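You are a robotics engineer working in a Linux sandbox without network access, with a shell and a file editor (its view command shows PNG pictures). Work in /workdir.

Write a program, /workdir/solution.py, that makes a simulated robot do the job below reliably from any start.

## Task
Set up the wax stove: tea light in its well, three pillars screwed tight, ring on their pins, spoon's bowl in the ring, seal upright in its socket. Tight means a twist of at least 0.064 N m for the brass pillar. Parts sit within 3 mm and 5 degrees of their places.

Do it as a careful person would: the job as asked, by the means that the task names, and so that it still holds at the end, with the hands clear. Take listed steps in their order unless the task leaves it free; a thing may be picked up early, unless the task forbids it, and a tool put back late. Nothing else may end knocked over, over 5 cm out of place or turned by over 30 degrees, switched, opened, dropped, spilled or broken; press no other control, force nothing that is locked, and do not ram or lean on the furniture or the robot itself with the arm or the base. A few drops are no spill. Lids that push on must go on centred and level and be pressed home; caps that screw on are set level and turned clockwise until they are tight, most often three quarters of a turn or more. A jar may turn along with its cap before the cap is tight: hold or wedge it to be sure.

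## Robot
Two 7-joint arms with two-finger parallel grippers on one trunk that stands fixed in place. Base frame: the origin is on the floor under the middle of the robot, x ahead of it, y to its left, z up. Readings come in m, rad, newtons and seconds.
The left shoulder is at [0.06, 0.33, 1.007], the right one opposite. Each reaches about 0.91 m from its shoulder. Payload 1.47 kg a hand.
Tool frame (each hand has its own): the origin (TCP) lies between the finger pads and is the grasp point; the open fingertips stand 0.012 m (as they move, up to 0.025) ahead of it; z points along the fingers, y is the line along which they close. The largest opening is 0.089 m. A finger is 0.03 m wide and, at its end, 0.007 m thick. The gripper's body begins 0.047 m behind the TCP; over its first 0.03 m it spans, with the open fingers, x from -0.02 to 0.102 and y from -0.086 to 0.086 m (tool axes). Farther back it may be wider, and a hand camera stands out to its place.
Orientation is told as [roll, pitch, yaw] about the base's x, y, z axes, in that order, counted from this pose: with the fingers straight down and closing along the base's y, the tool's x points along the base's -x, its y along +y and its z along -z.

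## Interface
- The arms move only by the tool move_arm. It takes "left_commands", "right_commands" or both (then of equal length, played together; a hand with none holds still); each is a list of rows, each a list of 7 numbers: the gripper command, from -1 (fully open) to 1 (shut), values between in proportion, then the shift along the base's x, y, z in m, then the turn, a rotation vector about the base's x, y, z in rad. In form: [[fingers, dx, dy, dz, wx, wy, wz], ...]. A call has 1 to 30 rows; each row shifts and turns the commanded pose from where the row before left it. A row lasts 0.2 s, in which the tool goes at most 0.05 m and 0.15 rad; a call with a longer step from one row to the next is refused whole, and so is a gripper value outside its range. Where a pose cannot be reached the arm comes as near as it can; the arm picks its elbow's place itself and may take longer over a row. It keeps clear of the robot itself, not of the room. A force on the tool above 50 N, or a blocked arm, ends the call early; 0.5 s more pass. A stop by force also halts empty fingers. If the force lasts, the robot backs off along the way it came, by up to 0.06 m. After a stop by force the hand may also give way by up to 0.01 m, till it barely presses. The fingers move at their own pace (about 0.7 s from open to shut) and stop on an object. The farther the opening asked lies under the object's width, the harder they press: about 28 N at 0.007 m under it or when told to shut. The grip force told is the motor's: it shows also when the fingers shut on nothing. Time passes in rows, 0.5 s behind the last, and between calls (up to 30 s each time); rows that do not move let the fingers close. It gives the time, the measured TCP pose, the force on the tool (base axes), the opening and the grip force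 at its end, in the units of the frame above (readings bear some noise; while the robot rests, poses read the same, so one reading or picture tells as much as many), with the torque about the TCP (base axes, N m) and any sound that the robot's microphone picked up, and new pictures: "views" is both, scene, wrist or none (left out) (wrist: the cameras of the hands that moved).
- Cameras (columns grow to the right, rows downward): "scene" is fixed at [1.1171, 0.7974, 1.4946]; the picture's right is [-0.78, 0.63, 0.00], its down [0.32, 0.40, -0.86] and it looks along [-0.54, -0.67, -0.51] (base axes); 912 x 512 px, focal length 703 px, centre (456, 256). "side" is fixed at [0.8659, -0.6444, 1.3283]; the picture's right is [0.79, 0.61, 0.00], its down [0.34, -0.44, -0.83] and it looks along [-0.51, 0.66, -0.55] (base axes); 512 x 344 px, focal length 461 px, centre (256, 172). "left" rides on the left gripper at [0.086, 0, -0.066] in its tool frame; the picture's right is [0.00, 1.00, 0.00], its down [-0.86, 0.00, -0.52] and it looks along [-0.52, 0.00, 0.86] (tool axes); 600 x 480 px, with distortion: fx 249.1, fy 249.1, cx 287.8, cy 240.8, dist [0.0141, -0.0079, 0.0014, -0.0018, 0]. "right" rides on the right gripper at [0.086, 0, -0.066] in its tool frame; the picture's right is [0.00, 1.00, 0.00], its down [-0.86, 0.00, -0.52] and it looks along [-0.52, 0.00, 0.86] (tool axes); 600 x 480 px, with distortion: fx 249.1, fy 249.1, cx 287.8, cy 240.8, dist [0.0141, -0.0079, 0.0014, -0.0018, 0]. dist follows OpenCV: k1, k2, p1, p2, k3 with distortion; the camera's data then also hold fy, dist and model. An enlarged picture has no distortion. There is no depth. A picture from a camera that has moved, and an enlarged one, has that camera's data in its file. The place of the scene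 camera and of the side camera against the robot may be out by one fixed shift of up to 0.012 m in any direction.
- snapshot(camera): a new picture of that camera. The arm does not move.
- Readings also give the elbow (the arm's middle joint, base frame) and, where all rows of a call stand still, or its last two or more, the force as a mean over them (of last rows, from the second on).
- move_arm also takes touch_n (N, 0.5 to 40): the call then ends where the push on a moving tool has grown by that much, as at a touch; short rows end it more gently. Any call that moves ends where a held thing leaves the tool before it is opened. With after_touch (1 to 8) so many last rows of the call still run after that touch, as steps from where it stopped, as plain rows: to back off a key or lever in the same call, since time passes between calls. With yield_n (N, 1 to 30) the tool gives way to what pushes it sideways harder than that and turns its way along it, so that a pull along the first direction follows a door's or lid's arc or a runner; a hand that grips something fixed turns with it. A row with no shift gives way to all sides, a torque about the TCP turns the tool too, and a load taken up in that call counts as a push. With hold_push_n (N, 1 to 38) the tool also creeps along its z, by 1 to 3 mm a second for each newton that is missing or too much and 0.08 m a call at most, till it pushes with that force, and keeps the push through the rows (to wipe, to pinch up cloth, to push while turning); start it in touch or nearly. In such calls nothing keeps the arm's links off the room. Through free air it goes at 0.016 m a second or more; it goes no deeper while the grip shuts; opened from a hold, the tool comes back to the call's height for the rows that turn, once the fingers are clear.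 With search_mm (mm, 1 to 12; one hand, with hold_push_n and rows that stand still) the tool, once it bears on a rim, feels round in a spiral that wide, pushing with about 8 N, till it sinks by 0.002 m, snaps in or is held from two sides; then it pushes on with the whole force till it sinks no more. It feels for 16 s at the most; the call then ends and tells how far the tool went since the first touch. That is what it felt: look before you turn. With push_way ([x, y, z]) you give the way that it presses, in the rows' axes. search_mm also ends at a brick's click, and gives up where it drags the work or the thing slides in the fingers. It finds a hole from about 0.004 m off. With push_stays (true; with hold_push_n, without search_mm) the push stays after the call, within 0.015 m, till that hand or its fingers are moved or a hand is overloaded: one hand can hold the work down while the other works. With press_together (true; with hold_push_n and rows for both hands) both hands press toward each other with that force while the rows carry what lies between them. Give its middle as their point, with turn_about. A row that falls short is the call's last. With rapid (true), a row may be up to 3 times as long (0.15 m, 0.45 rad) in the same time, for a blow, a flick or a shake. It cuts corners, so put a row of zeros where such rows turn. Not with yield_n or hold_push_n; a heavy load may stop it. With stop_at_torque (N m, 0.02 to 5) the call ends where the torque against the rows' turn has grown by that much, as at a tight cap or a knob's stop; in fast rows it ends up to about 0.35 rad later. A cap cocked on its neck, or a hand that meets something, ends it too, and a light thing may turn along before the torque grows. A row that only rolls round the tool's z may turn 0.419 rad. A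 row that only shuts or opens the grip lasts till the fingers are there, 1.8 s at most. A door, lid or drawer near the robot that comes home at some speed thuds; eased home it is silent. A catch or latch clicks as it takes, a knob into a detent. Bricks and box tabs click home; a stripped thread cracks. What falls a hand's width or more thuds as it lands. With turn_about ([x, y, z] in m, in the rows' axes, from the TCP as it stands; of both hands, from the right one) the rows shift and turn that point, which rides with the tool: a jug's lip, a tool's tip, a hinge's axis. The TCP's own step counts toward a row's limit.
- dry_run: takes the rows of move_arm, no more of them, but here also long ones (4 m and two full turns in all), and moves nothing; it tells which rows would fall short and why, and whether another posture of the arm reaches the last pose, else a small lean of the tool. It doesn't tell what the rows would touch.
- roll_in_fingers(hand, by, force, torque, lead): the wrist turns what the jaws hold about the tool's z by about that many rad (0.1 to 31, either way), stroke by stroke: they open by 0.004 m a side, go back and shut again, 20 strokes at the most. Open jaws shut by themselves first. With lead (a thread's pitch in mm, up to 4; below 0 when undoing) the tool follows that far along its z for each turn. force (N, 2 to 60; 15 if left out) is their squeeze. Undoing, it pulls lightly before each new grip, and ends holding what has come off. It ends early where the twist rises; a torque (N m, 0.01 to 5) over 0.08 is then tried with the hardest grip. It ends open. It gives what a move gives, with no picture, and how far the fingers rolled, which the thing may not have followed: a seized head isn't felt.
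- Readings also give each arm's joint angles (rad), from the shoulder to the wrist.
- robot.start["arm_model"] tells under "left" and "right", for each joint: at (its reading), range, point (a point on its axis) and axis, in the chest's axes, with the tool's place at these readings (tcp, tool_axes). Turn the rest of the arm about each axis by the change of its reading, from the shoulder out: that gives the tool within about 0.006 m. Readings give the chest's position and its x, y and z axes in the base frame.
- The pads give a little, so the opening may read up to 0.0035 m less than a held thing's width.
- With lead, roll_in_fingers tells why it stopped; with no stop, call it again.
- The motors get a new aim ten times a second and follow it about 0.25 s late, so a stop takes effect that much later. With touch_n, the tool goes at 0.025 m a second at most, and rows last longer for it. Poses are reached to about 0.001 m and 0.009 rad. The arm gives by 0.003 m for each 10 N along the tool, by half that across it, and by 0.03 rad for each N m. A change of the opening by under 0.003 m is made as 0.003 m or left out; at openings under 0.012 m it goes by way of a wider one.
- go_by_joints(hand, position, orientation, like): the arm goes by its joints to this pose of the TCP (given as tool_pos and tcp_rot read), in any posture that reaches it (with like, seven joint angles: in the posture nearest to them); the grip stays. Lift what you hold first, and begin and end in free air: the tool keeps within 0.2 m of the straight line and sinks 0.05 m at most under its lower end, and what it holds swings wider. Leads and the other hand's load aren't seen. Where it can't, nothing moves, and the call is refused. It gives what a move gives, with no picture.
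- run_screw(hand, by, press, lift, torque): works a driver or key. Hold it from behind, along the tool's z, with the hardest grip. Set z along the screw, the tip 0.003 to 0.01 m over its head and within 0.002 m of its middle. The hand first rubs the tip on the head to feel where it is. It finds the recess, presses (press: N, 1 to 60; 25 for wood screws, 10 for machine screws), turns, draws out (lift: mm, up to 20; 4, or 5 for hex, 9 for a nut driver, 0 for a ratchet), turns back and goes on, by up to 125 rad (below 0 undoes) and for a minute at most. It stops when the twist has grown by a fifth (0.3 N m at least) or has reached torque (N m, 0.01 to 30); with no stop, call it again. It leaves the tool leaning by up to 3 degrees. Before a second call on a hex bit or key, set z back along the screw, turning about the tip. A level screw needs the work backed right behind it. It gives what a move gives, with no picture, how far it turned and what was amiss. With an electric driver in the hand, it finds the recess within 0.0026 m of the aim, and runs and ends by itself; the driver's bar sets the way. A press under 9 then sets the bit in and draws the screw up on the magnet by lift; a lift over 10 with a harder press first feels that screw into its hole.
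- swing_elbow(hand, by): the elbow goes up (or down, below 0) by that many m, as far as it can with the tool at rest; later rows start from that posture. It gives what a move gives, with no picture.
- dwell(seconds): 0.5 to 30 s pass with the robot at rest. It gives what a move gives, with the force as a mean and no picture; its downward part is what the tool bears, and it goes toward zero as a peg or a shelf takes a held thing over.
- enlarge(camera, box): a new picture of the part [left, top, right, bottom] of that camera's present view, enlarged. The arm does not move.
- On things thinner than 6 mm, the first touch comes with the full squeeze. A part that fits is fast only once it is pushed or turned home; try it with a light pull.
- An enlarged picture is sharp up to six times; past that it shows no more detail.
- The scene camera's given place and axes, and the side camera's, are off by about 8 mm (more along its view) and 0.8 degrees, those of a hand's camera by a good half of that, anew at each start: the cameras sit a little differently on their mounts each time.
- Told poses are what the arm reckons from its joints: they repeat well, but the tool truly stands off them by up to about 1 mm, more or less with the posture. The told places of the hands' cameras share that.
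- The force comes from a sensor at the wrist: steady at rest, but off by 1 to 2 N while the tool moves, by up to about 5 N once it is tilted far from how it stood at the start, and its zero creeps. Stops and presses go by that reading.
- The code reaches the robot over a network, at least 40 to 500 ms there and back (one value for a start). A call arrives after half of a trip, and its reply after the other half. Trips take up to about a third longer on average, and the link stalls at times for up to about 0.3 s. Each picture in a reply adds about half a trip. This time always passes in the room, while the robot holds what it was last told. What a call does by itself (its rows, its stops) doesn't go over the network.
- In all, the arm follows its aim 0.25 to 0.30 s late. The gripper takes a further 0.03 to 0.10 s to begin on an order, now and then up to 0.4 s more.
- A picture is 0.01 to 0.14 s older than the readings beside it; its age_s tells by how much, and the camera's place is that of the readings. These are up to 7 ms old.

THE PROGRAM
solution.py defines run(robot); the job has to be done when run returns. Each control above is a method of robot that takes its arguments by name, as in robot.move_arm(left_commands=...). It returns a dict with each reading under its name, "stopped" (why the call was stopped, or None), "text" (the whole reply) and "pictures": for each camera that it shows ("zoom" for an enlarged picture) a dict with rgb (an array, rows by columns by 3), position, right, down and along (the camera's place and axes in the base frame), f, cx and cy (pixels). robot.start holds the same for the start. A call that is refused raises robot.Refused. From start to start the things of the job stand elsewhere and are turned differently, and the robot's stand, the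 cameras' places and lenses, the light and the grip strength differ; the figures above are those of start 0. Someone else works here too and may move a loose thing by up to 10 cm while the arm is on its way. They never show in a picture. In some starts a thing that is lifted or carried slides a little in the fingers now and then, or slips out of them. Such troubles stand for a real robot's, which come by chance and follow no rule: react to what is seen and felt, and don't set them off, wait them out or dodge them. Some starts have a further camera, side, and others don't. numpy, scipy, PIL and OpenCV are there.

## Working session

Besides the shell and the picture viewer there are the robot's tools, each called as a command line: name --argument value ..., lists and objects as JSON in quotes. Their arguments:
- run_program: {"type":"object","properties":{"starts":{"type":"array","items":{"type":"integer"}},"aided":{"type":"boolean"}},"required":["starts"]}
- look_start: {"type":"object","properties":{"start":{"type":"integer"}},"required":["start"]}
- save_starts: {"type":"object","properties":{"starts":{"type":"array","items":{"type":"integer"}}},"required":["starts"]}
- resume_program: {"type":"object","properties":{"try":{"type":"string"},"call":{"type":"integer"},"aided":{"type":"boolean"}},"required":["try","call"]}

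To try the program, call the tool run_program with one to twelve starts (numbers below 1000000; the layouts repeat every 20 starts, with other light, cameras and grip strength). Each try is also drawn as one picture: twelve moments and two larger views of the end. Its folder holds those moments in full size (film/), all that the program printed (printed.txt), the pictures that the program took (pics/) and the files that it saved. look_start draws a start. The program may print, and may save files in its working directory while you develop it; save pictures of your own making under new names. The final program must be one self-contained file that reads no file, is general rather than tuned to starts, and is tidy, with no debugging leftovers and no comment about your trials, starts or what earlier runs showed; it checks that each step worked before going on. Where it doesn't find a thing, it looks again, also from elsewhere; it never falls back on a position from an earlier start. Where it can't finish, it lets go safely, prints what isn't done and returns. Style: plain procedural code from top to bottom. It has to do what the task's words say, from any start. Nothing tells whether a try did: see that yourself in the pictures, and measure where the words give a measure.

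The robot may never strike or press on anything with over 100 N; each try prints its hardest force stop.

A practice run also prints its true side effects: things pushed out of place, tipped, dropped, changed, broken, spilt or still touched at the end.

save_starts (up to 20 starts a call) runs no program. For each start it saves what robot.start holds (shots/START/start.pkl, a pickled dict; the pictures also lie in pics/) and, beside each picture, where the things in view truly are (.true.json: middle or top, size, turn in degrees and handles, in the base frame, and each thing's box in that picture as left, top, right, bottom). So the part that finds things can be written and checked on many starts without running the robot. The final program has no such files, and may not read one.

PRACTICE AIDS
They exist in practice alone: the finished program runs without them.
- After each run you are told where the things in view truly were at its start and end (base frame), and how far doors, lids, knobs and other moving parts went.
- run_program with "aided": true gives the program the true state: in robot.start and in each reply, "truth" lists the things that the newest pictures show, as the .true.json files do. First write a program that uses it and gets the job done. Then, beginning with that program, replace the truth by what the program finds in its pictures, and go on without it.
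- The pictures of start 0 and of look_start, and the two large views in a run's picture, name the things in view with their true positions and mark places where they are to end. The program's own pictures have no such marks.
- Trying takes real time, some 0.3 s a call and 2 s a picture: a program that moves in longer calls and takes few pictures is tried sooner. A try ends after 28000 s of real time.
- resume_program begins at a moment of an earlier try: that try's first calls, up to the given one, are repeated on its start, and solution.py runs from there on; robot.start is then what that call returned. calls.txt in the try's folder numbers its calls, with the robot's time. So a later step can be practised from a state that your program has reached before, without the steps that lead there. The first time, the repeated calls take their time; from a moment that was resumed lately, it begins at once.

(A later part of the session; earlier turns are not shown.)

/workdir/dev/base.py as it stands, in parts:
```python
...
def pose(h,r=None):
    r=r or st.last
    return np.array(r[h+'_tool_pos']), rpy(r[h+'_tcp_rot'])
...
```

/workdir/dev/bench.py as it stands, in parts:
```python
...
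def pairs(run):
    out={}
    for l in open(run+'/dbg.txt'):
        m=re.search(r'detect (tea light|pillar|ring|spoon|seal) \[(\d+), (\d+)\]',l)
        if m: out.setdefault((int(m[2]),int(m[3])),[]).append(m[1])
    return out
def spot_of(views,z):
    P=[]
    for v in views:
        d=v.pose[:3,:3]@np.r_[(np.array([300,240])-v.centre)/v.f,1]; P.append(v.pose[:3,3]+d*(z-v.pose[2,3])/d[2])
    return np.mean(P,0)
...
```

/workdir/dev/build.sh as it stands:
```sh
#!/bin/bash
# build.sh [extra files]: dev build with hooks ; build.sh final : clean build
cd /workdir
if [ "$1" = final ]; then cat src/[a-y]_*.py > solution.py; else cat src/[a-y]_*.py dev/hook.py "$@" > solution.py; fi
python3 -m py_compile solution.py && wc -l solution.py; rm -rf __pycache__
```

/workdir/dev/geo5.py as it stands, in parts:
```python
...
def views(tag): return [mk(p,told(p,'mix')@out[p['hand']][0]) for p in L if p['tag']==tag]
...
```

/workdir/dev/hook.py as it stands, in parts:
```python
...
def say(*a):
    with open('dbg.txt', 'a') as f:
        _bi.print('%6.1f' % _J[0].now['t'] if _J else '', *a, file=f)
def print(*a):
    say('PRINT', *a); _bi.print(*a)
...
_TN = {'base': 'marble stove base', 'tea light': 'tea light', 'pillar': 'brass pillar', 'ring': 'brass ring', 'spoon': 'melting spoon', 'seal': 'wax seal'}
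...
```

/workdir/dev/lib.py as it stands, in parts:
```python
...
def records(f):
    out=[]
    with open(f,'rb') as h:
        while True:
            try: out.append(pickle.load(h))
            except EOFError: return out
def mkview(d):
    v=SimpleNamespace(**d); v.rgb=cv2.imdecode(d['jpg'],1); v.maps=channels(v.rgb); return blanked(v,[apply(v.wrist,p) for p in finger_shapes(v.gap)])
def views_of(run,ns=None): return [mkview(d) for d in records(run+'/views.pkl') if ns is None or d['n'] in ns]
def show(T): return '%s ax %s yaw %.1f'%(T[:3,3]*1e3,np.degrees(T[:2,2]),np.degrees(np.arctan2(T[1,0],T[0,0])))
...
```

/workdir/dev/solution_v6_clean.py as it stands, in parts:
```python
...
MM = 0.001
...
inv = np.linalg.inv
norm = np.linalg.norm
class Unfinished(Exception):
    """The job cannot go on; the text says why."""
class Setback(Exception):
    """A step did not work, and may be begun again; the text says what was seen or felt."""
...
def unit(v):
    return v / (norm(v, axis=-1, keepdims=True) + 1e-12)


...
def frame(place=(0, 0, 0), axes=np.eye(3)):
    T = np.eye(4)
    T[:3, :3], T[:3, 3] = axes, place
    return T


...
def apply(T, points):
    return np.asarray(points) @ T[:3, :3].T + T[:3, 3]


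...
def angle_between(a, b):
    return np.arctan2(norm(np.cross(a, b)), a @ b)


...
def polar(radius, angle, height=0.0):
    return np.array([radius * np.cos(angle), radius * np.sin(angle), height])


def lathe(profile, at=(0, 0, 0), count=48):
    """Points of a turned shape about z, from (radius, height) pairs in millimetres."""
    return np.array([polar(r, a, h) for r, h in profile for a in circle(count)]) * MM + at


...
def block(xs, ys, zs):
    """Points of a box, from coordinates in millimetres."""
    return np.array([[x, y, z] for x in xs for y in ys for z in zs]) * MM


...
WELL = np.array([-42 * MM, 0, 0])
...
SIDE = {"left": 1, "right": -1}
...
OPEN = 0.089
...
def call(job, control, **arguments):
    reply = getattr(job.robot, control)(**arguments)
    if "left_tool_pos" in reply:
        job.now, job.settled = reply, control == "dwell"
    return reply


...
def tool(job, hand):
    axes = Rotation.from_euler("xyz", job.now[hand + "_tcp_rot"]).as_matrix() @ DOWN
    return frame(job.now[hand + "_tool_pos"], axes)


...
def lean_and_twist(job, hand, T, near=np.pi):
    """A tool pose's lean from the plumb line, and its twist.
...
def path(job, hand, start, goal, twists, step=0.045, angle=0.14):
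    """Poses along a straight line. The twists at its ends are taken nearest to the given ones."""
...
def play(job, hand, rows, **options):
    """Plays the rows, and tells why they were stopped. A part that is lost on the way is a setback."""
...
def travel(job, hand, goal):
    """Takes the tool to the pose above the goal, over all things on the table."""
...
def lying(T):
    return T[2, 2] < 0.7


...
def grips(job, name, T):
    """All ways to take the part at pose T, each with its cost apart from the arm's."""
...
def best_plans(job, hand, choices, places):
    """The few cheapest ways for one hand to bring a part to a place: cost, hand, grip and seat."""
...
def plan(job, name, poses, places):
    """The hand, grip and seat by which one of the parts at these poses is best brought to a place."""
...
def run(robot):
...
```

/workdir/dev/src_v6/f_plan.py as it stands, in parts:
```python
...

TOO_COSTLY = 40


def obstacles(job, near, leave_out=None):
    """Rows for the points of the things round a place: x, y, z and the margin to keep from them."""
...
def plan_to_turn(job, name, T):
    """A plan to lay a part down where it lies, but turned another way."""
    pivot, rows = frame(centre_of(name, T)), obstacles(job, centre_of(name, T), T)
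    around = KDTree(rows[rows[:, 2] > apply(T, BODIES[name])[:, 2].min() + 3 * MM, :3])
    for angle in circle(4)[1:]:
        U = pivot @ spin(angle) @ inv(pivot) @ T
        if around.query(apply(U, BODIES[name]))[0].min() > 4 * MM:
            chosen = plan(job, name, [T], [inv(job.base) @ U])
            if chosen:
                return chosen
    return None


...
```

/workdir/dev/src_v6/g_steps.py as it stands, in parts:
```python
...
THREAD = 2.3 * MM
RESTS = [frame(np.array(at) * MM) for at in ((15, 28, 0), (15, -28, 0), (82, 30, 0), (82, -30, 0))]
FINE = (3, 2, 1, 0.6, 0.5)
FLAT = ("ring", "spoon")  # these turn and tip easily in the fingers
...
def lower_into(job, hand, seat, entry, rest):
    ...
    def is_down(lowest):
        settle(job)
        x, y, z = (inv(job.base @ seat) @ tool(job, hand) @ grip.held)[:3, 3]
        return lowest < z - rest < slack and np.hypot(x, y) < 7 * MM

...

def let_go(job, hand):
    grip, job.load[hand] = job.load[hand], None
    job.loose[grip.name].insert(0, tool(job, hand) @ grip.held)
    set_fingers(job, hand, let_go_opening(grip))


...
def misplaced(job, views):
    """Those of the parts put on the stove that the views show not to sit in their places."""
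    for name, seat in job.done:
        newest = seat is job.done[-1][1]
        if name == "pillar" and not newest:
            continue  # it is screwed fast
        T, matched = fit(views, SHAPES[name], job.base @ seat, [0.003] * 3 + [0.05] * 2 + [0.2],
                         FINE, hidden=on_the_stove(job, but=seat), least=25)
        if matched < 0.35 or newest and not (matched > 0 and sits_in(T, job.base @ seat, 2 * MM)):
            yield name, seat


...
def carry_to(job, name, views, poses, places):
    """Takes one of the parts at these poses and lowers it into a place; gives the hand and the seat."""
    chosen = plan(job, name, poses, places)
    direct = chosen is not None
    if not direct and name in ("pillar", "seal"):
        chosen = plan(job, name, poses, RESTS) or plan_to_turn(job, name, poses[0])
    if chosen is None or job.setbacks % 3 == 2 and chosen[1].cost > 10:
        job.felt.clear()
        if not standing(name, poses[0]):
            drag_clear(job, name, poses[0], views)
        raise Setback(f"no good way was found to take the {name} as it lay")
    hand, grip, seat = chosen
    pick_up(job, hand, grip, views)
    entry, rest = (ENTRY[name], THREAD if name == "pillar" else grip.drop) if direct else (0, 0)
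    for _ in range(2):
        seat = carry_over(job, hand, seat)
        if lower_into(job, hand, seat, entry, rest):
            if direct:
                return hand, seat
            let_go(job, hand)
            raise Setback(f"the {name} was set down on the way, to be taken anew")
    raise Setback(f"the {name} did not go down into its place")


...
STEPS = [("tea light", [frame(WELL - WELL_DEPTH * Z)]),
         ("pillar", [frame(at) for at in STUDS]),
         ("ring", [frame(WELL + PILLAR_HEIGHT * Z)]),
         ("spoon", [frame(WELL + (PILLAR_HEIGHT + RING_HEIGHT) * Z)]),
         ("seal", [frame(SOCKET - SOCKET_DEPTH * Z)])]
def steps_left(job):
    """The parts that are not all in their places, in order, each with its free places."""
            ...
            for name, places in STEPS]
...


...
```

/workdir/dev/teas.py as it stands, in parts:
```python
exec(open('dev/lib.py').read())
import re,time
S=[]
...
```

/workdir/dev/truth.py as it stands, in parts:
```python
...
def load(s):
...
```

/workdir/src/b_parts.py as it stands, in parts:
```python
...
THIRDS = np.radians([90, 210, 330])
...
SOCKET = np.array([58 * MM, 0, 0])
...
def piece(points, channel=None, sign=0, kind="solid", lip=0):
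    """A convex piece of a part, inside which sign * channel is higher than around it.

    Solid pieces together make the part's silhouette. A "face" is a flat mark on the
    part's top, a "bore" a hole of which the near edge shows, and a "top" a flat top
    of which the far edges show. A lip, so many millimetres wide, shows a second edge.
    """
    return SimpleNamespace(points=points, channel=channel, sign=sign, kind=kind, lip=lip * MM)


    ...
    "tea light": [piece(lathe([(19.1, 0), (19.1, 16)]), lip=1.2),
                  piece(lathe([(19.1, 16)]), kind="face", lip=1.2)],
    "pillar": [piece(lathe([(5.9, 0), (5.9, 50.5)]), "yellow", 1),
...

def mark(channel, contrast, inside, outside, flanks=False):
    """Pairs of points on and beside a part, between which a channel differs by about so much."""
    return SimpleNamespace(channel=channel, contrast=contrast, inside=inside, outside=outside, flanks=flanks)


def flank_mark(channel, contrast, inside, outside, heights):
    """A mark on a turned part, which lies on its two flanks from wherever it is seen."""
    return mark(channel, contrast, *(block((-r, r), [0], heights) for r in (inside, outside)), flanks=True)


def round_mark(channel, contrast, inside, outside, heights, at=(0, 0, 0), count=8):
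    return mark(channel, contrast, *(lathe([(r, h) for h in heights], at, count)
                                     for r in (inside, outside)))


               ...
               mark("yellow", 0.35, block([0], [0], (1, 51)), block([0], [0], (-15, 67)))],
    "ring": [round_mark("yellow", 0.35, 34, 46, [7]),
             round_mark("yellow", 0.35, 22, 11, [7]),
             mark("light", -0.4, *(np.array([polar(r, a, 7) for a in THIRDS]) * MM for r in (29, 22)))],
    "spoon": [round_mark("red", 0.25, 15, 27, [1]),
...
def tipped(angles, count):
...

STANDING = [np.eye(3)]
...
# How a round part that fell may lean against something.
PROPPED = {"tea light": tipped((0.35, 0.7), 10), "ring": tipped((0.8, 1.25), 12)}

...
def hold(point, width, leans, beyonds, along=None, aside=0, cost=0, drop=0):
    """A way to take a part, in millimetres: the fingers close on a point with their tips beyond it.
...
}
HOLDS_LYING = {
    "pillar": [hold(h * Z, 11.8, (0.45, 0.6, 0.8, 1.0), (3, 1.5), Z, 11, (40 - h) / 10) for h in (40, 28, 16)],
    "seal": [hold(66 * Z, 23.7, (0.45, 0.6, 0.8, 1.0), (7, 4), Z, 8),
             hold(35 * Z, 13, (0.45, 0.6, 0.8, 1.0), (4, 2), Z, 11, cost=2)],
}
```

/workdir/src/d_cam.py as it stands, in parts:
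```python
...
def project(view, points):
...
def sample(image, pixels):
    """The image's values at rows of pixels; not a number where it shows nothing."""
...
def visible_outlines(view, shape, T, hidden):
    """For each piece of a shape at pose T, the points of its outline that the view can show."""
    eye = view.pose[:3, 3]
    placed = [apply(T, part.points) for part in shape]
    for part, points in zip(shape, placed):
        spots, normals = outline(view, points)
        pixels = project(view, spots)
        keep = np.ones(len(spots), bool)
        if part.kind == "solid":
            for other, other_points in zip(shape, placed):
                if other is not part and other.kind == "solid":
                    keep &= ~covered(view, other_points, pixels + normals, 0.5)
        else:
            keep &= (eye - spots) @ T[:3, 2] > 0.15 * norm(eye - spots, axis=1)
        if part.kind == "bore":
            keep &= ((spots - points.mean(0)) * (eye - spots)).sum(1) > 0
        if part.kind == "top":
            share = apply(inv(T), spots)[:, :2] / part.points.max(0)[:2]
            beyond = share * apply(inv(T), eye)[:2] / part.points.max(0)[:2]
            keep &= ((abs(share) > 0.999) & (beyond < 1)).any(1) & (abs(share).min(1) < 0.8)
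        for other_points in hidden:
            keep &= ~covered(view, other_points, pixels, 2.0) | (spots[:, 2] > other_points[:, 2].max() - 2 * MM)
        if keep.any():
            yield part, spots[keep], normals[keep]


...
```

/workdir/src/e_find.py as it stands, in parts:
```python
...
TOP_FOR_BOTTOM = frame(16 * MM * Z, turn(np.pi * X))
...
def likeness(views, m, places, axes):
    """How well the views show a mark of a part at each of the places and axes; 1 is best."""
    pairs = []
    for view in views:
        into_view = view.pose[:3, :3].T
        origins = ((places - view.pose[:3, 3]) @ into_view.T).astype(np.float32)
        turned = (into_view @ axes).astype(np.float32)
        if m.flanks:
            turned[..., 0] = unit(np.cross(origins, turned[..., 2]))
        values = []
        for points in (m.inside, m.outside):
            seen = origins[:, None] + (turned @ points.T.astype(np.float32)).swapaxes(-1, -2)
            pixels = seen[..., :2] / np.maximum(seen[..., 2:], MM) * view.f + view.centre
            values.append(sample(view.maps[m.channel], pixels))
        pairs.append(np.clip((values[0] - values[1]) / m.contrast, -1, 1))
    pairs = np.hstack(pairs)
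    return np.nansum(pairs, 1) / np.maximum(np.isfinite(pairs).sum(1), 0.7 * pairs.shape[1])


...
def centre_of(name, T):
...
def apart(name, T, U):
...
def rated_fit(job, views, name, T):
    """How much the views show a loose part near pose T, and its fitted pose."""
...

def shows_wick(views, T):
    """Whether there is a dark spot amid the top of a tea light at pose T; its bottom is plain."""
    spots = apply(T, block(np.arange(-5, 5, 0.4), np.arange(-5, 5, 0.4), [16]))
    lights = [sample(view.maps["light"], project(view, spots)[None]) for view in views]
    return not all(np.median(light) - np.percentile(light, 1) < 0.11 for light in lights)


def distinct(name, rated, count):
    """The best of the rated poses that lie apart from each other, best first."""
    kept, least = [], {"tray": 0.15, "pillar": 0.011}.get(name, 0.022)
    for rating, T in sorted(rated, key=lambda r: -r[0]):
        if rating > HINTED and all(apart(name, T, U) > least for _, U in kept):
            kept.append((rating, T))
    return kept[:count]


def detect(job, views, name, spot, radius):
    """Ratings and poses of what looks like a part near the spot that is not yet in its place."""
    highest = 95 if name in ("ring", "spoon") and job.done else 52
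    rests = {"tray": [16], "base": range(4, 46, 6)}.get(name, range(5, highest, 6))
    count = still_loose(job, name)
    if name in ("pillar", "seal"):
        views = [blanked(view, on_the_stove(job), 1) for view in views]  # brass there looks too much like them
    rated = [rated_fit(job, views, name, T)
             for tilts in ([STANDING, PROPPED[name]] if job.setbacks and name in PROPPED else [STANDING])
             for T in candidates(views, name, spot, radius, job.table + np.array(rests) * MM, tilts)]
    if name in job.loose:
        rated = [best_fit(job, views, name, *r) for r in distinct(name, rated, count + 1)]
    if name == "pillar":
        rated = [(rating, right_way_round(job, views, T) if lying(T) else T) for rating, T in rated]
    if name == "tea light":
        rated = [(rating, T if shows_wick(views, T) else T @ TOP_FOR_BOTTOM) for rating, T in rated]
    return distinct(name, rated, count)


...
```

View /workdir/dev/m.png

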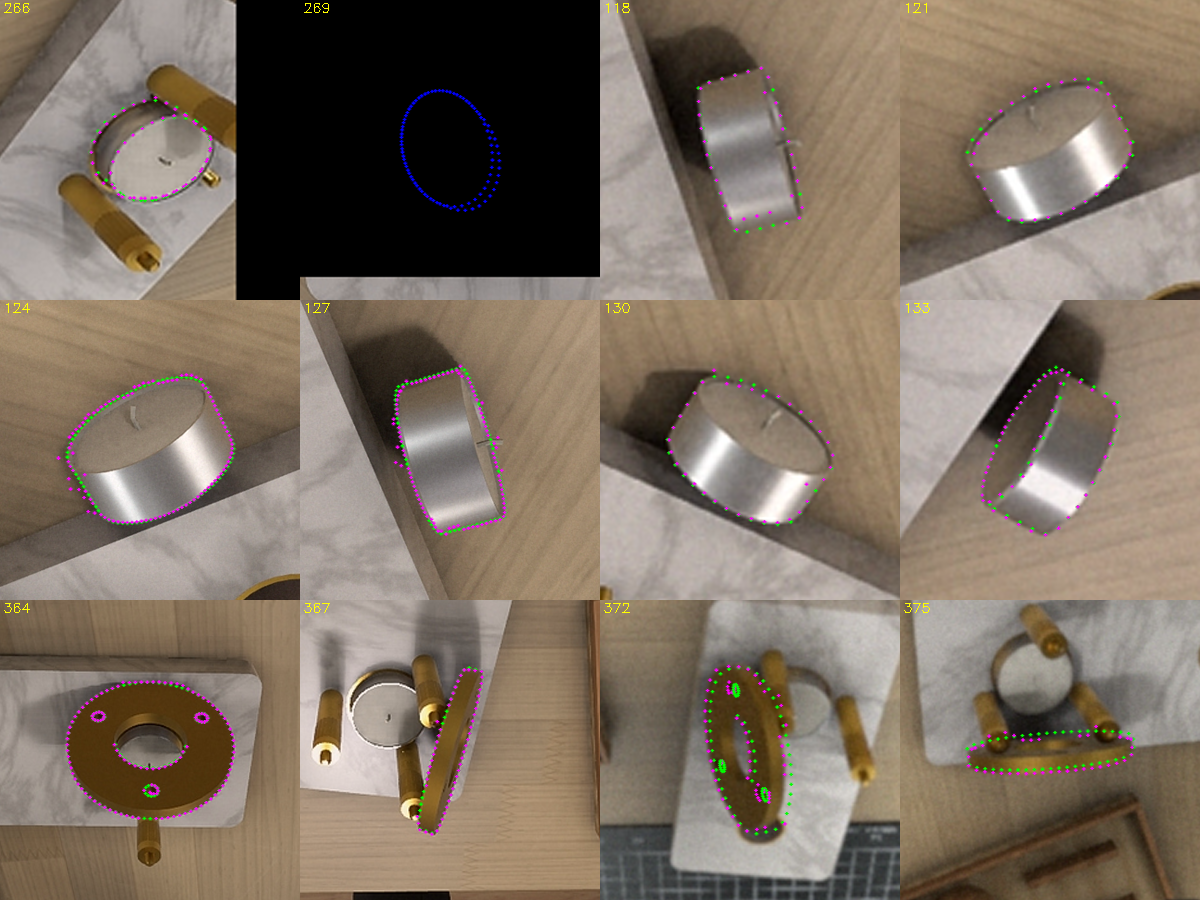

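```bash
cd /workdir && python3 - <<'E'
def sub(f,a,b):
    s=open(f).read(); assert s.count(a)==1,(f,a,s.count(a)); open(f,'w').write(s.replace(a,b))
B,D,F,G='src/b_parts.py','src/d_cam.py','src/e_find.py','src/g_steps.py'
sub(B,'''    Solid pieces together make the part's silhouette. A "face" is a flat mark on the
    part's top, a "bore" a hole of which the near edge shows, and a "top" a flat top
    of which the far edges show. A lip, so many millimetres wide, shows a second edge.''',
'''    Solid pieces together make the part's silhouette. A "face" is a flat mark on the part's
    top and a "sole" one under it, a "bore" a hole of which the near edge shows, and a "top" a
    flat top of which the far edges show. A lip, so many millimetres wide, shows a second edge.''')
sub(B,'''                  piece(lathe([(19.1, 16)]), kind="face", lip=1.2)],''','''                  piece(lathe([(19.1, 16)]), kind="face", lip=1.2),
                  piece(lathe([(19.1, 0.5)]), kind="sole", lip=1.2)],''')
sub(D,'''            keep &= (eye - spots) @ T[:3, 2] > 0.15 * norm(eye - spots, axis=1)''',
'''            keep &= unit(eye - spots) @ T[:3, 2] * (-1 if part.kind == "sole" else 1) > 0.15''')
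sub(B,'''def mark(channel, contrast, inside, outside, flanks=False):
    """Pairs of points on and beside a part, between which a channel differs by about so much."""
    return SimpleNamespace(channel=channel, contrast=contrast, inside=inside, outside=outside, flanks=flanks)
''','''def mark(channel, contrast, inside, outside, kind=None):
    """Pairs of points on and beside a part, between which a channel differs by about so much.

    A mark of the kind "flat" tells nothing where the part is seen edge on.
    """
    return SimpleNamespace(channel=channel, contrast=contrast, inside=inside, outside=outside, kind=kind)
''')
sub(B,"for r in (inside, outside)), flanks=True)",'for r in (inside, outside)), "flanks")')
sub(B,'''def round_mark(channel, contrast, inside, outside, heights, at=(0, 0, 0), count=8):
    return mark(channel, contrast, *(lathe([(r, h) for h in heights], at, count)
                                     for r in (inside, outside)))''','''def round_mark(channel, contrast, inside, outside, heights, at=(0, 0, 0), count=8, kind=None):
    return mark(channel, contrast, *(lathe([(r, h) for h in heights], at, count)
                                     for r in (inside, outside)), kind)''')
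sub(B,'''    "ring": [round_mark("yellow", 0.35, 34, 46, [7]),
             round_mark("yellow", 0.35, 22, 11, [7]),
             mark("light", -0.4, *(np.array([polar(r, a, 7) for a in THIRDS]) * MM for r in (29, 22)))],''',
'''    "ring": [round_mark("yellow", 0.35, 34, 46, [7], kind="flat"),
             round_mark("yellow", 0.35, 22, 11, [7], kind="flat"),
             mark("light", -0.4, *(np.array([polar(r, a, 7) for a in THIRDS]) * MM for r in (29, 22)), "flat")],''')
sub(B,'''PROPPED = {"tea light": tipped((0.35, 0.7), 10), "ring": tipped((0.8, 1.25), 12)}''',
'''PROPPED = {"tea light": [tipped((0.35, 0.7), 10), tipped([np.pi / 2], 20)], "ring": [tipped((0.8, 1.25), 12)]}''')
sub(B,'''HOLDS_LYING = {
''','''HOLDS_LYING = {
    "tea light": [hold(12 * Z, 38, (0.75, 0.95), (3, 2), aside=5),
                  hold(4 * Z, 38, (np.pi - 0.75, np.pi - 0.95), (3, 2), aside=-5)],
    "ring": [hold(3.5 * Z, 77.6, (0.3, 0.6), [6])],
''')
sub(F,'''        if m.flanks:
''','''        if m.kind == "flanks":
''')
sub(F,'''        pairs.append(np.clip((values[0] - values[1]) / m.contrast, -1, 1))
''','''        if m.kind == "flat":
            values[0][abs((unit(origins) * turned[..., 2]).sum(1)) < 0.3] = np.nan
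        pairs.append(np.clip((values[0] - values[1]) / m.contrast, -1, 1))
''')
sub(F,'''             for tilts in ([STANDING, PROPPED[name]] if job.setbacks and name in PROPPED else [STANDING])
''','''             for tilts in [STANDING] + (PROPPED.get(name, []) if job.setbacks else [])
''')
sub(F,'''        rated = [(rating, T if shows_wick(views, T) else T @ TOP_FOR_BOTTOM) for rating, T in rated]''',
'''        rated = [(rating, by_its_wick(views, T)) for rating, T in rated]''')
s=open(F).read(); a=s.index('def shows_wick'); b=s.index('def distinct')
s=s[:a]+'''def by_its_wick(views, T):
    """The pose of a tea light, whose top differs from its plain bottom by the wick in the middle."""
    view, T = max(product(views, (T, T @ TOP_FOR_BOTTOM)),
                  key=lambda pair: unit(apply(inv(pair[1]), pair[0].pose[:3, 3]))[2])
    spots = apply(T, block(np.arange(-5, 5, 0.4), np.arange(-5, 5, 0.4), [16]))
    light = sample(view.maps["light"], project(view, spots)[None])
    return T @ TOP_FOR_BOTTOM if np.percentile(abs(light - np.median(light)), 99) < 0.11 else T


'''+s[b:]
open(F,'w').write(s)
sub(G,'''FINE = (3, 2''','''# A tea light that is to be turned over is stood on its edge in the socket, where it cannot roll away.
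CRADLES = [frame(SOCKET + 16.2 * MM * Z, R) @ frame(-8 * MM * Z) for R in tipped([np.pi / 2], 12)]
FINE = (3, 2''')
sub(G,'''        x, y, z = (inv(job.base @ seat) @ tool(job, hand) @ grip.held)[:3, 3]''','''        x, y, z = (inv(job.base) @ tool(job, hand) @ grip.held - seat)[:3, 3]''')
sub(G,'''        if matched < 0.35 or newest and''','''        if name == "tea light" and newest:
            T = by_its_wick(views, T)
        if matched < 0.35 or newest and''')
sub(G,'''    if chosen is None or job.setbacks % 3''','''    if not direct and name == "tea light":
        chosen = plan(job, name, poses, RESTS) or poses[0][2, 2] < -0.2 and plan(job, name, poses, CRADLES) or None
    if chosen is None or job.setbacks % 3''')
sub(G,'''            let_go(job, hand)
            raise Setback(f"the {name} was set down''','''            let_go(job, hand)
            if name == "tea light":
                return carry_to(job, name, [], job.loose[name][:1], places)
            raise Setback(f"the {name} was set down''')
E
cat > /tmp/a.py <<'E'
exec(open('dev/teas.py').read())
import multiprocessing as mp
cv2.setNumThreads(1)
P=pickle.load(open('/tmp/teaP.pkl','rb')); P[4]=pickle.load(open('/tmp/T4.pkl','rb'))@TOP_FOR_BOTTOM
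s=S[4]; vs=[mkview(d) for d in s.ds]; s.job.setbacks=1
for v2,rad,c in ((vs[:2],.16,s.c),(vs[2:4],.055,s.c),(vs[4:],.16,s.c+[.03,-.02,0])):
    t=time.process_time(); F=detect(s.job,v2,'tea light',c+[.002,.001,0],rad)
    print([('r%.2f e%.1f a%.0f'%(r,norm(centre_of('tea light',T)-s.c)*1e3,np.degrees(angle_between(T[:3,2],P[4][:3,2])))) for r,T in F],'%.1fs'%(time.process_time()-t))
T=pickle.load(open('/tmp/T119.pkl','rb')); st=records('runs/026_start119/states.pkl'); job=SimpleNamespace(**[x for x in st if x[0]<=364][-1][1]); job.setbacks=1
for ns,rad in (((364,367),.16),((372,375),.22),((379,382),.22),((392,395),.22)):
    v2=views_of('runs/026_start119',ns); t=time.process_time(); F=detect(job,v2,'ring',T[:3,3],rad)
    print(ns,[('r%.2f e%.1f a%.0f'%(r,apart('ring',T,U)*1e3,np.degrees(angle_between(T[:3,2],U[:3,2])))) for r,U in F],'%.1fs'%(time.process_time()-t))
def desc(job,p):
    c,h,g,seat=p; a,b=g.source@inv(g.held),job.base@seat@inv(g.held)
    return 'cost %.1f (grip %.1f) %s open %.0f pt %s '%(c,g.cost,h,g.opening*1e3,g.point*1e3)+' '.join('lean %.2f cam %.2f tw %.2f'%(norm(lean_and_twist(job,h,Q)[0]),Q[2,0],lean_and_twist(job,h,Q)[1]) for Q in (a,b))
def offline(job,name,T,places):
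    job.loose[name]=[T]; ch=list(grips(job,name,T)); L=sorted([p for h in SIDE for p in best_plans(job,h,ch,places)],key=lambda p:p[0]); return L[0] if L else None
t=time.process_time(); p=offline(job,'ring',T,STEPS[2][1]); print('ring',p and desc(job,p),'%.1fs'%(time.process_time()-t))
def one(i):
    s,T=S[i],P[i]; job=s.job; out='%d tilt %d'%(i,s.tilt)
    for step in range(4):
        t=time.process_time()
        for nm,places in (('well',STEPS[0][1]),('rest',RESTS),('cradle',CRADLES)):
            p=offline(job,'tea light',T,places)
            if p: break
        out+='\n    %s %s %.1fs'%(nm,p and desc(job,p),time.process_time()-t)
        if not p or nm=='well': break
        T=job.base@p[3]
    return out
with mp.Pool(2) as p: print(*p.map(one,[1,4,5,6,7,9,10,12,13,17,19,21],1),sep='\n')
E
time python3 /tmp/a.py
```

```text
['r0.50 e0.8 a176'] 7.8s
['r0.41 e1.7 a1'] 1.3s
['r0.29 e47.4 a73'] 7.5s
(364, 367) ['r0.57 e0.0 a0'] 14.4s
(372, 375) [] 20.5s
(379, 382) [] 22.6s
(392, 395) ['r0.66 e2.5 a0'] 26.0s
ring cost 5.1 (grip 0.7) right open 89 pt [-0.    0.   10.23] lean 0.62 cam -0.58 tw 5.42 lean 0.62 cam 0.58 tw 3.39 0.6s
1 tilt 1
    well cost 2.3 (grip 0.2) right open 52 pt [ 7.    0.   19.08] lean 0.06 cam -0.01 tw 3.18 lean 0.01 cam 0.01 tw 2.69 1.4s
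4 tilt 90
    rest cost 5.9 (grip 0.5) left open 52 pt [-5.    0.   21.08] lean 0.62 cam -0.58 tw 1.46 lean 0.95 cam 0.81 tw 2.96 9.1s
    well cost 2.4 (grip 0.1) right open 52 pt [ 7.    0.   19.08] lean 0.00 cam 0.00 tw 3.29 lean 0.00 cam 0.00 tw 4.02 3.7s
5 tilt 14
    well cost 1.8 (grip 0.2) left open 52 pt [ 7.    0.   19.08] lean 0.24 cam -0.24 tw 2.87 lean 0.00 cam 0.00 tw 2.25 2.1s
6 tilt 147
    cradle cost 5.3 (grip 1.2) left open 52 pt [-5.    0.   21.08] lean 0.38 cam 0.36 tw 1.54 lean 0.62 cam -0.58 tw 3.70 14.5s
    rest cost 7.7 (grip 2.2) left open 52 pt [-5.    0.   22.08] lean 0.62 cam -0.58 tw 0.60 lean 0.95 cam 0.81 tw 3.09 6.7s
    well cost 1.1 (grip 0.1) left open 52 pt [ 7.    0.   19.08] lean 0.00 cam 0.00 tw 3.45 lean 0.00 cam 0.00 tw 2.24 1.5s
7 tilt 43
    well cost 5.2 (grip 0.9) right open 52 pt [ 7.    0.   19.08] lean 0.76 cam 0.69 tw 1.88 lean 0.00 cam -0.00 tw 4.11 3.3s
9 tilt 22
    well cost 2.2 (grip 0.3) left open 52 pt [ 7.    0.   19.08] lean 0.38 cam -0.37 tw 2.49 lean 0.00 cam -0.00 tw 2.38 2.2s
10 tilt 180
    cradle cost 6.7 (grip 1.4) left open 52 pt [-5.    0.   22.08] lean 0.94 cam 0.81 tw 3.39 lean 0.62 cam -0.58 tw 4.64 22.5s
    rest cost 8.8 (grip 3.6) left open 52 pt [-5.    0.   22.08] lean 0.63 cam -0.58 tw 1.58 lean 0.95 cam 0.81 tw 2.87 6.8s
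    well cost 2.4 (grip 0.2) left open 52 pt [ 7.    0.   19.08] lean 0.00 cam 0.00 tw 4.11 lean 0.00 cam -0.00 tw 2.49 3.7s
12 tilt 180
    cradle None 10.9s
13 tilt 31
    well cost 4.5 (grip 0.4) left open 52 pt [ 7.    0.   19.08] lean 0.55 cam -0.50 tw 5.81 lean 0.02 cam 0.02 tw 3.86 1.9s
17 tilt 180
    cradle cost 8.8 (grip 3.6) left open 52 pt [-5.    0.   22.08] lean 0.95 cam 0.81 tw 2.05 lean 0.62 cam -0.58 tw 2.13 13.2s
    rest cost 7.0 (grip 1.6) left open 52 pt [-5.    0.   22.08] lean 0.62 cam -0.58 tw 5.21 lean 0.96 cam 0.82 tw 2.88 8.4s
    well cost 1.0 (grip 0.1) left open 52 pt [ 7.    0.   19.08] lean 0.02 cam 0.02 tw 3.23 lean 0.02 cam 0.02 tw 3.09 1.8s
19 tilt 180
    cradle cost 7.7 (grip 2.5) left open 52 pt [-5.    0.   22.08] lean 0.95 cam 0.81 tw 3.14 lean 0.61 cam -0.57 tw 4.69 29.9s
    cradle cost 7.1 (grip 2.3) left open 52 pt [ 5.    0.   22.08] lean 0.61 cam 0.56 tw 1.53 lean 0.63 cam 0.58 tw 2.06 14.3s
    cradle cost 6.5 (grip 1.8) left open 52 pt [ 5.    0.   22.08] lean 0.62 cam 0.58 tw 2.06 lean 0.62 cam 0.58 tw 2.06 14.9s
    cradle cost 6.5 (grip 1.8) left open 52 pt [ 5.    0.   22.08] lean 0.62 cam 0.58 tw 2.06 lean 0.62 cam 0.58 tw 2.06 14.6s
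21 tilt 139
    cradle cost 3.7 (grip 0.4) left open 52 pt [-5.    0.   21.08] lean 0.25 cam 0.24 tw 2.58 lean 0.62 cam -0.58 tw 3.70 30.0s
    rest cost 7.9 (grip 2.4) left open 52 pt [-5.    0.   22.08] lean 0.62 cam -0.58 tw 0.62 lean 0.95 cam 0.81 tw 3.16 7.7s
    well cost 1.8 (grip 0.2) left open 52 pt [ 7.    0.   19.08] lean 0.00 cam 0.00 tw 2.98 lean 0.00 cam 0.00 tw 3.61 2.2s
real	3m26.736s
user	5m24.643s
sys	0m4.979s
```

```bash
cd /workdir && python3 - <<'E'
def sub(f,a,b):
    s=open(f).read(); assert s.count(a)==1,(f,a,s.count(a)); open(f,'w').write(s.replace(a,b))
B,D,F,P,G='src/b_parts.py','src/d_cam.py','src/e_find.py','src/f_plan.py','src/g_steps.py'
sub(F,'''    rated = [rated_fit(job, views, name, T)
             for tilts in [STANDING] + (PROPPED.get(name, []) if job.setbacks else [])
''','''    fallen = name in PROPPED and job.setbacks and name == steps_left(job)[0][0]
    rated = [rated_fit(job, views, name, T) for tilts in [STANDING] + (PROPPED[name] if fallen else [])
''')
sub(G,'''# A tea light that is to be turned over is stood on its edge in the socket, where it cannot roll away.
CRADLES = [frame(SOCKET + 16.2 * MM * Z, R) @ frame(-8 * MM * Z) for R in tipped([np.pi / 2], 12)]
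''','')
sub(G,'''RESTS = [frame(np.array(at) * MM) for at in ((15, 28, 0), (15, -28, 0), (82, 30, 0), (82, -30, 0))]
''','')
sub(P,'''TOO_COSTLY = 40
''','''TOO_COSTLY = 40
RESTS = [frame(np.array(at) * MM) for at in ((15, 28, 0), (15, -28, 0), (82, 30, 0), (82, -30, 0))]
CRADLES = [frame(SOCKET + 16.2 * MM * Z, R) @ frame(-8 * MM * Z) for R in tipped([np.pi / 2], 12)]
''')
sub(G,'''    if not direct and name in ("pillar", "seal"):
        chosen = plan(job, name, poses, RESTS) or plan_to_turn(job, name, poses[0])
    if not direct and name == "tea light":
        chosen = plan(job, name, poses, RESTS) or poses[0][2, 2] < -0.2 and plan(job, name, poses, CRADLES) or None
''','''    if not direct and name not in FLAT:
        chosen = plan(job, name, poses, RESTS) or plan_to_turn(job, name, poses[0])
''')
sub(P,'''    """A plan to lay a part down where it lies, but turned another way."""
''','''    """A plan to lay a part down where it lies, but turned another way.

    A tea light is stood on its edge in the socket instead, where it cannot roll away,
    facing another way than before and not away from the robot.
    """
    if name == "tea light":
        faces = [((job.base @ C)[:3, 2], C) for C in CRADLES]
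        return plan(job, name, [T], [C for face, C in faces if face @ X < 0.3 and face @ T[:3, 2] < 0.75])
''')
E
sed -n '/^def carry_to/,/^def bring/p' src/g_steps.py
python3 - <<'E'
s=open('/tmp/a.py').read()
a=s.index('s=S[4]; vs'); b=s.index('def desc'); s=s[:a]+s[b:]
a=s.index('t=time.process_time(); p=offline(job'); b=s.index('def one'); s=s[:a]+s[b:]
s=s.replace("('cradle',CRADLES)","('cradle',[C for C in CRADLES if (job.base@C)[0,2]<.3 and (job.base@C)[:3,2]@T[:3,2]<.75])").replace('[1,4,5,6,7,9,10,12,13,17,19,21]','[6,10,17,19,21]')
open('/tmp/a2.py','w').write(s)
E
time python3 /tmp/a2.py
```

```text
def carry_to(job, name, views, poses, places):
    """Takes one of the parts at these poses and lowers it into a place; gives the hand and the seat."""
    chosen = plan(job, name, poses, places)
    direct = chosen is not None
    if not direct and name not in FLAT:
        chosen = plan(job, name, poses, RESTS) or plan_to_turn(job, name, poses[0])
    if chosen is None or job.setbacks % 3 == 2 and chosen[1].cost > 10:
        job.felt.clear()
        if not standing(name, poses[0]):
            drag_clear(job, name, poses[0], views)
        raise Setback(f"no good way was found to take the {name} as it lay")
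    hand, grip, seat = chosen
    pick_up(job, hand, grip, views)
    entry, rest = (ENTRY[name], THREAD if name == "pillar" else grip.drop) if direct else (0, 0)
    for _ in range(2):
        seat = carry_over(job, hand, seat)
        if lower_into(job, hand, seat, entry, rest):
            if direct:
                return hand, seat
            let_go(job, hand)
            if name == "tea light":
                return carry_to(job, name, [], job.loose[name][:1], places)
            raise Setback(f"the {name} was set down on the way, to be taken anew")
    raise Setback(f"the {name} did not go down into its place")


def bring(job, name, places):
6 tilt 147
    cradle cost 5.3 (grip 1.2) left open 52 pt [-5.    0.   21.08] lean 0.38 cam 0.36 tw 1.54 lean 0.62 cam -0.58 tw 3.70 17.4s
    rest cost 7.7 (grip 2.2) left open 52 pt [-5.    0.   22.08] lean 0.62 cam -0.58 tw 0.60 lean 0.95 cam 0.81 tw 3.09 10.0s
    well cost 1.1 (grip 0.1) left open 52 pt [ 7.    0.   19.08] lean 0.00 cam 0.00 tw 3.45 lean 0.00 cam 0.00 tw 2.24 1.7s
10 tilt 180
    cradle cost 6.7 (grip 1.4) left open 52 pt [-5.    0.   22.08] lean 0.94 cam 0.81 tw 3.39 lean 0.62 cam -0.58 tw 4.64 14.0s
    rest cost 8.8 (grip 3.6) left open 52 pt [-5.    0.   22.08] lean 0.63 cam -0.58 tw 1.58 lean 0.95 cam 0.81 tw 2.87 8.7s
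    well cost 2.4 (grip 0.2) left open 52 pt [ 7.    0.   19.08] lean 0.00 cam 0.00 tw 4.11 lean 0.00 cam -0.00 tw 2.49 5.6s
17 tilt 180
    cradle cost 8.8 (grip 3.6) left open 52 pt [-5.    0.   22.08] lean 0.95 cam 0.81 tw 2.05 lean 0.62 cam -0.58 tw 2.13 11.5s
    rest cost 7.0 (grip 1.6) left open 52 pt [-5.    0.   22.08] lean 0.62 cam -0.58 tw 5.21 lean 0.96 cam 0.82 tw 2.88 4.8s
    well cost 1.0 (grip 0.1) left open 52 pt [ 7.    0.   19.08] lean 0.02 cam 0.02 tw 3.23 lean 0.02 cam 0.02 tw 3.09 1.0s
19 tilt 180
    cradle cost 7.7 (grip 2.5) left open 52 pt [-5.    0.   22.08] lean 0.95 cam 0.81 tw 3.14 lean 0.61 cam -0.57 tw 4.69 17.2s
    cradle cost 7.4 (grip 2.5) left open 52 pt [ 5.    0.   22.08] lean 0.64 cam 0.59 tw 4.80 lean 0.62 cam 0.58 tw 2.11 9.3s
    rest cost 7.7 (grip 2.3) left open 52 pt [-5.    0.   22.08] lean 0.62 cam -0.58 tw 5.21 lean 0.96 cam 0.82 tw 2.44 7.3s
    well cost 2.7 (grip 0.4) left open 52 pt [ 7.    0.   19.08] lean 0.03 cam 0.02 tw 2.79 lean 0.03 cam 0.01 tw 2.42 5.5s
21 tilt 139
    cradle cost 3.7 (grip 0.4) left open 52 pt [-5.    0.   21.08] lean 0.25 cam 0.24 tw 2.58 lean 0.62 cam -0.58 tw 3.70 19.2s
    rest cost 7.9 (grip 2.4) left open 52 pt [-5.    0.   22.08] lean 0.62 cam -0.58 tw 0.62 lean 0.95 cam 0.81 tw 3.16 10.1s
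    well cost 1.8 (grip 0.2) left open 52 pt [ 7.    0.   19.08] lean 0.00 cam 0.00 tw 2.98 lean 0.00 cam 0.00 tw 3.61 2.9s
real	1m19.606s
user	2m27.428s
sys	0m0.234s
```

```bash
cd /workdir && cat > dev/b5.py <<'E'
# ordinary tea light detections from logged runs: new rating against the logged one
exec(open('dev/bench.py').read().split("if __name__")[0])
import multiprocessing as mp
cv2.setNumThreads(1)
def one(run):
    if not os.path.exists(run+'/states.pkl') or not os.path.getsize(run+'/states.pkl'): return []
    S=records(run+'/states.pkl'); R={d['n']:d for d in records(run+'/views.pkl')}; out=[]
    job=SimpleNamespace(**S[0][1]); job.setbacks=0; job.done=[]
    for l in [l for l in open(run+'/dbg.txt') if 'detect tea light' in l][:3]:
        m=re.search(r'detect tea light \[(\d+), (\d+)\] \S+ ?(?:r(\S+))?',l); ns=int(m[1]),int(m[2]); ds=[R[n] for n in ns]; views=[mkview(d) for d in ds]
        spot=spot_of(views,job.table+.02); radius=.05 if views[0].f>700 else .16 if norm(views[0].pose[:3,3]-spot)<.33 else .22
        tt=[t['centre'] for d in ds for t in d['truth'] or [] if t['name']=='tea light' and 'centre' in t]
        F=detect(job,views,'tea light',spot,radius); r,U=F[0] if F else (0,np.eye(4))
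        e=min([norm(centre_of('tea light',U)-c) for c in tt],default=1)*1e3
        out.append((run[5:],ns,radius,float(m[3] or 0),round(float(r),2),round(float(e),1),round(np.degrees(angle_between(U[:3,2],Z)))))
    return out
runs=[r for p in ('015','016','026','029') for r in sorted(glob.glob('runs/%s_*'%p))]
with mp.Pool(2) as p: L=[x for o in p.map(one,runs,1) for x in o]
T=[x for x in L if x[5]<8]; print(len(L),len(T),'old',np.percentile([x[3] for x in T],[0,10,50]),'new',np.percentile([x[4] for x in T],[0,10,50]),'err',np.percentile([x[5] for x in T],[50,90,100]),'tilted',[x for x in T if x[6]>7])
print(*sorted([x for x in L if x[5]>=8 and max(x[3],x[4])>.25],key=lambda x:-max(x[3],x[4]))[:12],sep='\n')
E
time python3 dev/b5.py
```

```text
120 80 old [0.   0.   0.32] new [0.63 0.66 0.72] err [1.4 2.4 3.7] tilted [('029_start124', (47, 50), 0.22, 0.68, 0.66, 0.9, 180), ('029_start127', (47, 50), 0.22, 0.78, 0.8, 1.7, 176)]
('026_start111', (26, 29), 0.22, 0.24, 0.35, 429.2, 180)
('016_start103', (25, 28), 0.22, 0.0, 0.34, 411.9, 12)
('029_start139', (25, 28), 0.22, 0.28, 0.32, 532.9, 10)
('026_start119', (26, 29), 0.22, 0.25, 0.31, 535.4, 0)
('026_start113', (26, 29), 0.22, 0.0, 0.3, 525.7, 180)
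('015_start61', (28, 31), 0.22, 0.0, 0.29, 573.5, 180)
('016_start101', (28, 31), 0.22, 0.0, 0.29, 572.6, 180)
('015_start53', (26, 29), 0.22, 0.0, 0.28, 522.4, 180)
('026_start108', (25, 28), 0.22, 0.24, 0.28, 468.3, 0)
('029_start128', (25, 28), 0.22, 0.0, 0.26, 464.9, 0)
('029_start131', (26, 29), 0.22, 0.26, 0.26, 376.1, 180)
real	1m3.001s
user	1m55.150s
sys	0m6.911s
```

```bash
cd /workdir && python3 - <<'E'
def sub(f,a,b):
    s=open(f).read(); assert s.count(a)==1,(f,a,s.count(a)); open(f,'w').write(s.replace(a,b))
B,D,F,P,G='src/b_parts.py','src/d_cam.py','src/e_find.py','src/f_plan.py','src/g_steps.py'
s=open(F).read(); a=s.index('def by_its_wick'); b=s.index('def distinct')
s=s[:a]+'''def facing(view, T):
    return unit(view.pose[:3, 3] - T[:3, 3]) @ T[:3, 2]


def by_its_wick(views, T):
    """The pose of a tea light, whose top differs from its plain bottom by the wick in the middle."""
    T = max((T, T @ TOP_FOR_BOTTOM), key=lambda U: max(facing(view, U) for view in views))
    spots = apply(T, block(np.arange(-5, 5, 0.4), np.arange(-5, 5, 0.4), [16]))
    lights = [sample(view.maps["light"], project(view, spots)[None]) for view in views if facing(view, T) > 0.2]
    plain = all(np.percentile(abs(light - np.median(light)), 99) < 0.11 for light in lights)
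    return T @ TOP_FOR_BOTTOM if plain else T


'''+s[b:]
open(F,'w').write(s)
sub(G,'''def carry_to(job, name, views, poses, places):
    """Takes one of the parts at these poses and lowers it into a place; gives the hand and the seat."""''',
'''def carry_to(job, name, views, poses, places, legs=4):
    """Takes one of the parts at these poses and lowers it into a place; gives the hand and the seat.

    A part that cannot go there in one grip is set down on the way. A tea light stays
    as it is put, so it is taken again at once, for so many legs at the most.
    """''')
sub(G,'''            if name == "tea light":
                return carry_to(job, name, [], job.loose[name][:1], places)''','''            if name == "tea light" and legs > 1:
                return carry_to(job, name, [], job.loose[name][:1], places, legs - 1)''')
E
cat > /tmp/a.py <<'E'
exec(open('dev/teas.py').read())
def val(views,T):
    T = max((T, T @ TOP_FOR_BOTTOM), key=lambda U: max(facing(view, U) for view in views))
    spots = apply(T, block(np.arange(-5, 5, 0.4), np.arange(-5, 5, 0.4), [16]))
    L=[sample(view.maps["light"], project(view, spots)[None]) for view in views if facing(view, T) > 0.2]
    return np.array([np.percentile(abs(l - np.median(l)), 99) for l in L])
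P=pickle.load(open('/tmp/teaP.pkl','rb')); P[4]=pickle.load(open('/tmp/T4.pkl','rb'))
for i,(s,T) in enumerate(zip(S,P)):
    if T is None or s.tilt<20: continue
    vs=[mkview(d) for d in s.ds]; print(i,s.tilt,val(vs[:2],T),val(vs[2:4],T),val(vs[4:],T))
V=[]
for run in [r for p in ('015','016','026','029') for r in sorted(glob.glob('runs/%s_*'%p))]:
    F=[f for f in records(run+'/fits.pkl') if f['name']=='tea light' and len(f['views'])==2 and f['spread'][0]==.003]
    if F: V.append(val(views_of(run,F[0]['views']),F[0]['T']))
V=np.array(V); print(len(V),'inspect: min of best',np.sort(V.max(1))[:5],'min of each',np.sort(V.min(1))[:5])
E
python3 /tmp/a.py; python3 dev/b5.py | head -1
```

```text
4 90 [0.1] [0.2] [0.12]
6 147 [0.04 0.02] [0.01 0.02] [0.04 0.01]
7 43 [0.16 0.23] [0.33 0.16] [0.3  0.26]
9 22 [0.27 0.2 ] [0.3  0.43] [0.21 0.28]
10 180 [0.02 0.  ] [0.08 0.04] [0.02 0.  ]
12 180 [0.02 0.05] [0.06 0.03] [0.04 0.01]
13 31 [0.29 0.23] [0.4  0.47] [0.28 0.32]
17 180 [0.05 0.04] [0.04 0.05] [0.03 0.01]
19 180 [0.03 0.02] [0.04 0.02] [0.02 0.01]
21 139 [0.03 0.04] [0.07 0.03] [0.05 0.01]
39 inspect: min of best [0.3  0.31 0.31 0.32 0.33] min of each [0.18 0.18 0.21 0.24 0.27]
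120 80 old [0.   0.   0.32] new [0.63 0.66 0.72] err [1.4 2.4 3.7] tilted []
```

```bash
cd /workdir && cat > dev/drop2.py <<'E'

# ---- DEV: drops at awkward places
_todo = {}; _carry2, _bring2, _find2 = carry_over, bring, find
_start = int(_os.getcwd().split('start')[-1].split('_')[0].split('/')[0]); _r = np.random.default_rng(_start)
_todo = {'tea light': [['studs', 'edge'], ['edge', 'studs'], ['edge']][_start % 3], 'ring': ['ring'] * 2}
def carry_over(job, hand, seat):
    g = job.load[hand]
    if _todo.get(g.name) and abs(seat[0, 3] - WELL[0]) < MM and not lying(g.source) and g.source[2, 2] > .9:
        kind = _todo[g.name].pop(0); u = _r.uniform(-1, 1, 2); s = _r.choice([-1, 1])
        at = {'studs': [-42 + 22 * u[0], 22 * u[1]], 'edge': [60 * u[0], s * (52 + 4 * u[1])], 'ring': polar(42 + 12 * u[0], np.pi * u[1])[:2] + [-42, 0]}[kind]
        P = tool(job, hand); P[:3, 3] = apply(job.base, np.r_[at, 30] * MM)
        travel(job, hand, P); say('DROP', g.name, kind, np.round(at))
        op = float(np.clip(1 - 2 * (g.width + 0.006) / OPEN, -1, 1))
        call(job, 'move_arm', **{hand + '_commands': [[op, 0, 0, 0, 0, 0, 0]]}); call(job, 'dwell', seconds=1)
        play(job, hand, [[1.0, 0, 0, 0, 0, 0, 0]])
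    return _carry2(job, hand, seat)
def bring(job, name, places):
    if name == 'spoon': raise Unfinished('test over')
    return _bring2(job, name, places)
def find(job, name):
    out = _find2(job, name)
    say('FOUND', name, [(t['centre'], t.get('tilt')) for t in (_last[0].get('truth') or []) if t['name'] == _TN[name] and 'centre' in t], 'est tilt %.0f' % np.degrees(angle_between(out[1][0][:3, 2], Z)))
    return out
E
dev/build.sh dev/drop2.py && python3 dev/unused.py
```

```text
1661 solution.py
unused {'_mb', '_new'}
within_reach unused local {None}
long lines [(1568, 162), (1569, 151), (1571, 155), (1572, 179), (1592, 196), (1597, 127), (1598, 148), (1599, 491), (1603, 138), (1604, 116), (1605, 156), (1612, 232), (1613, 174), (1620, 160), (1625, 129), (1630, 290), (1634, 286), (1637, 242), (1648, 160), (1660, 203)]
```

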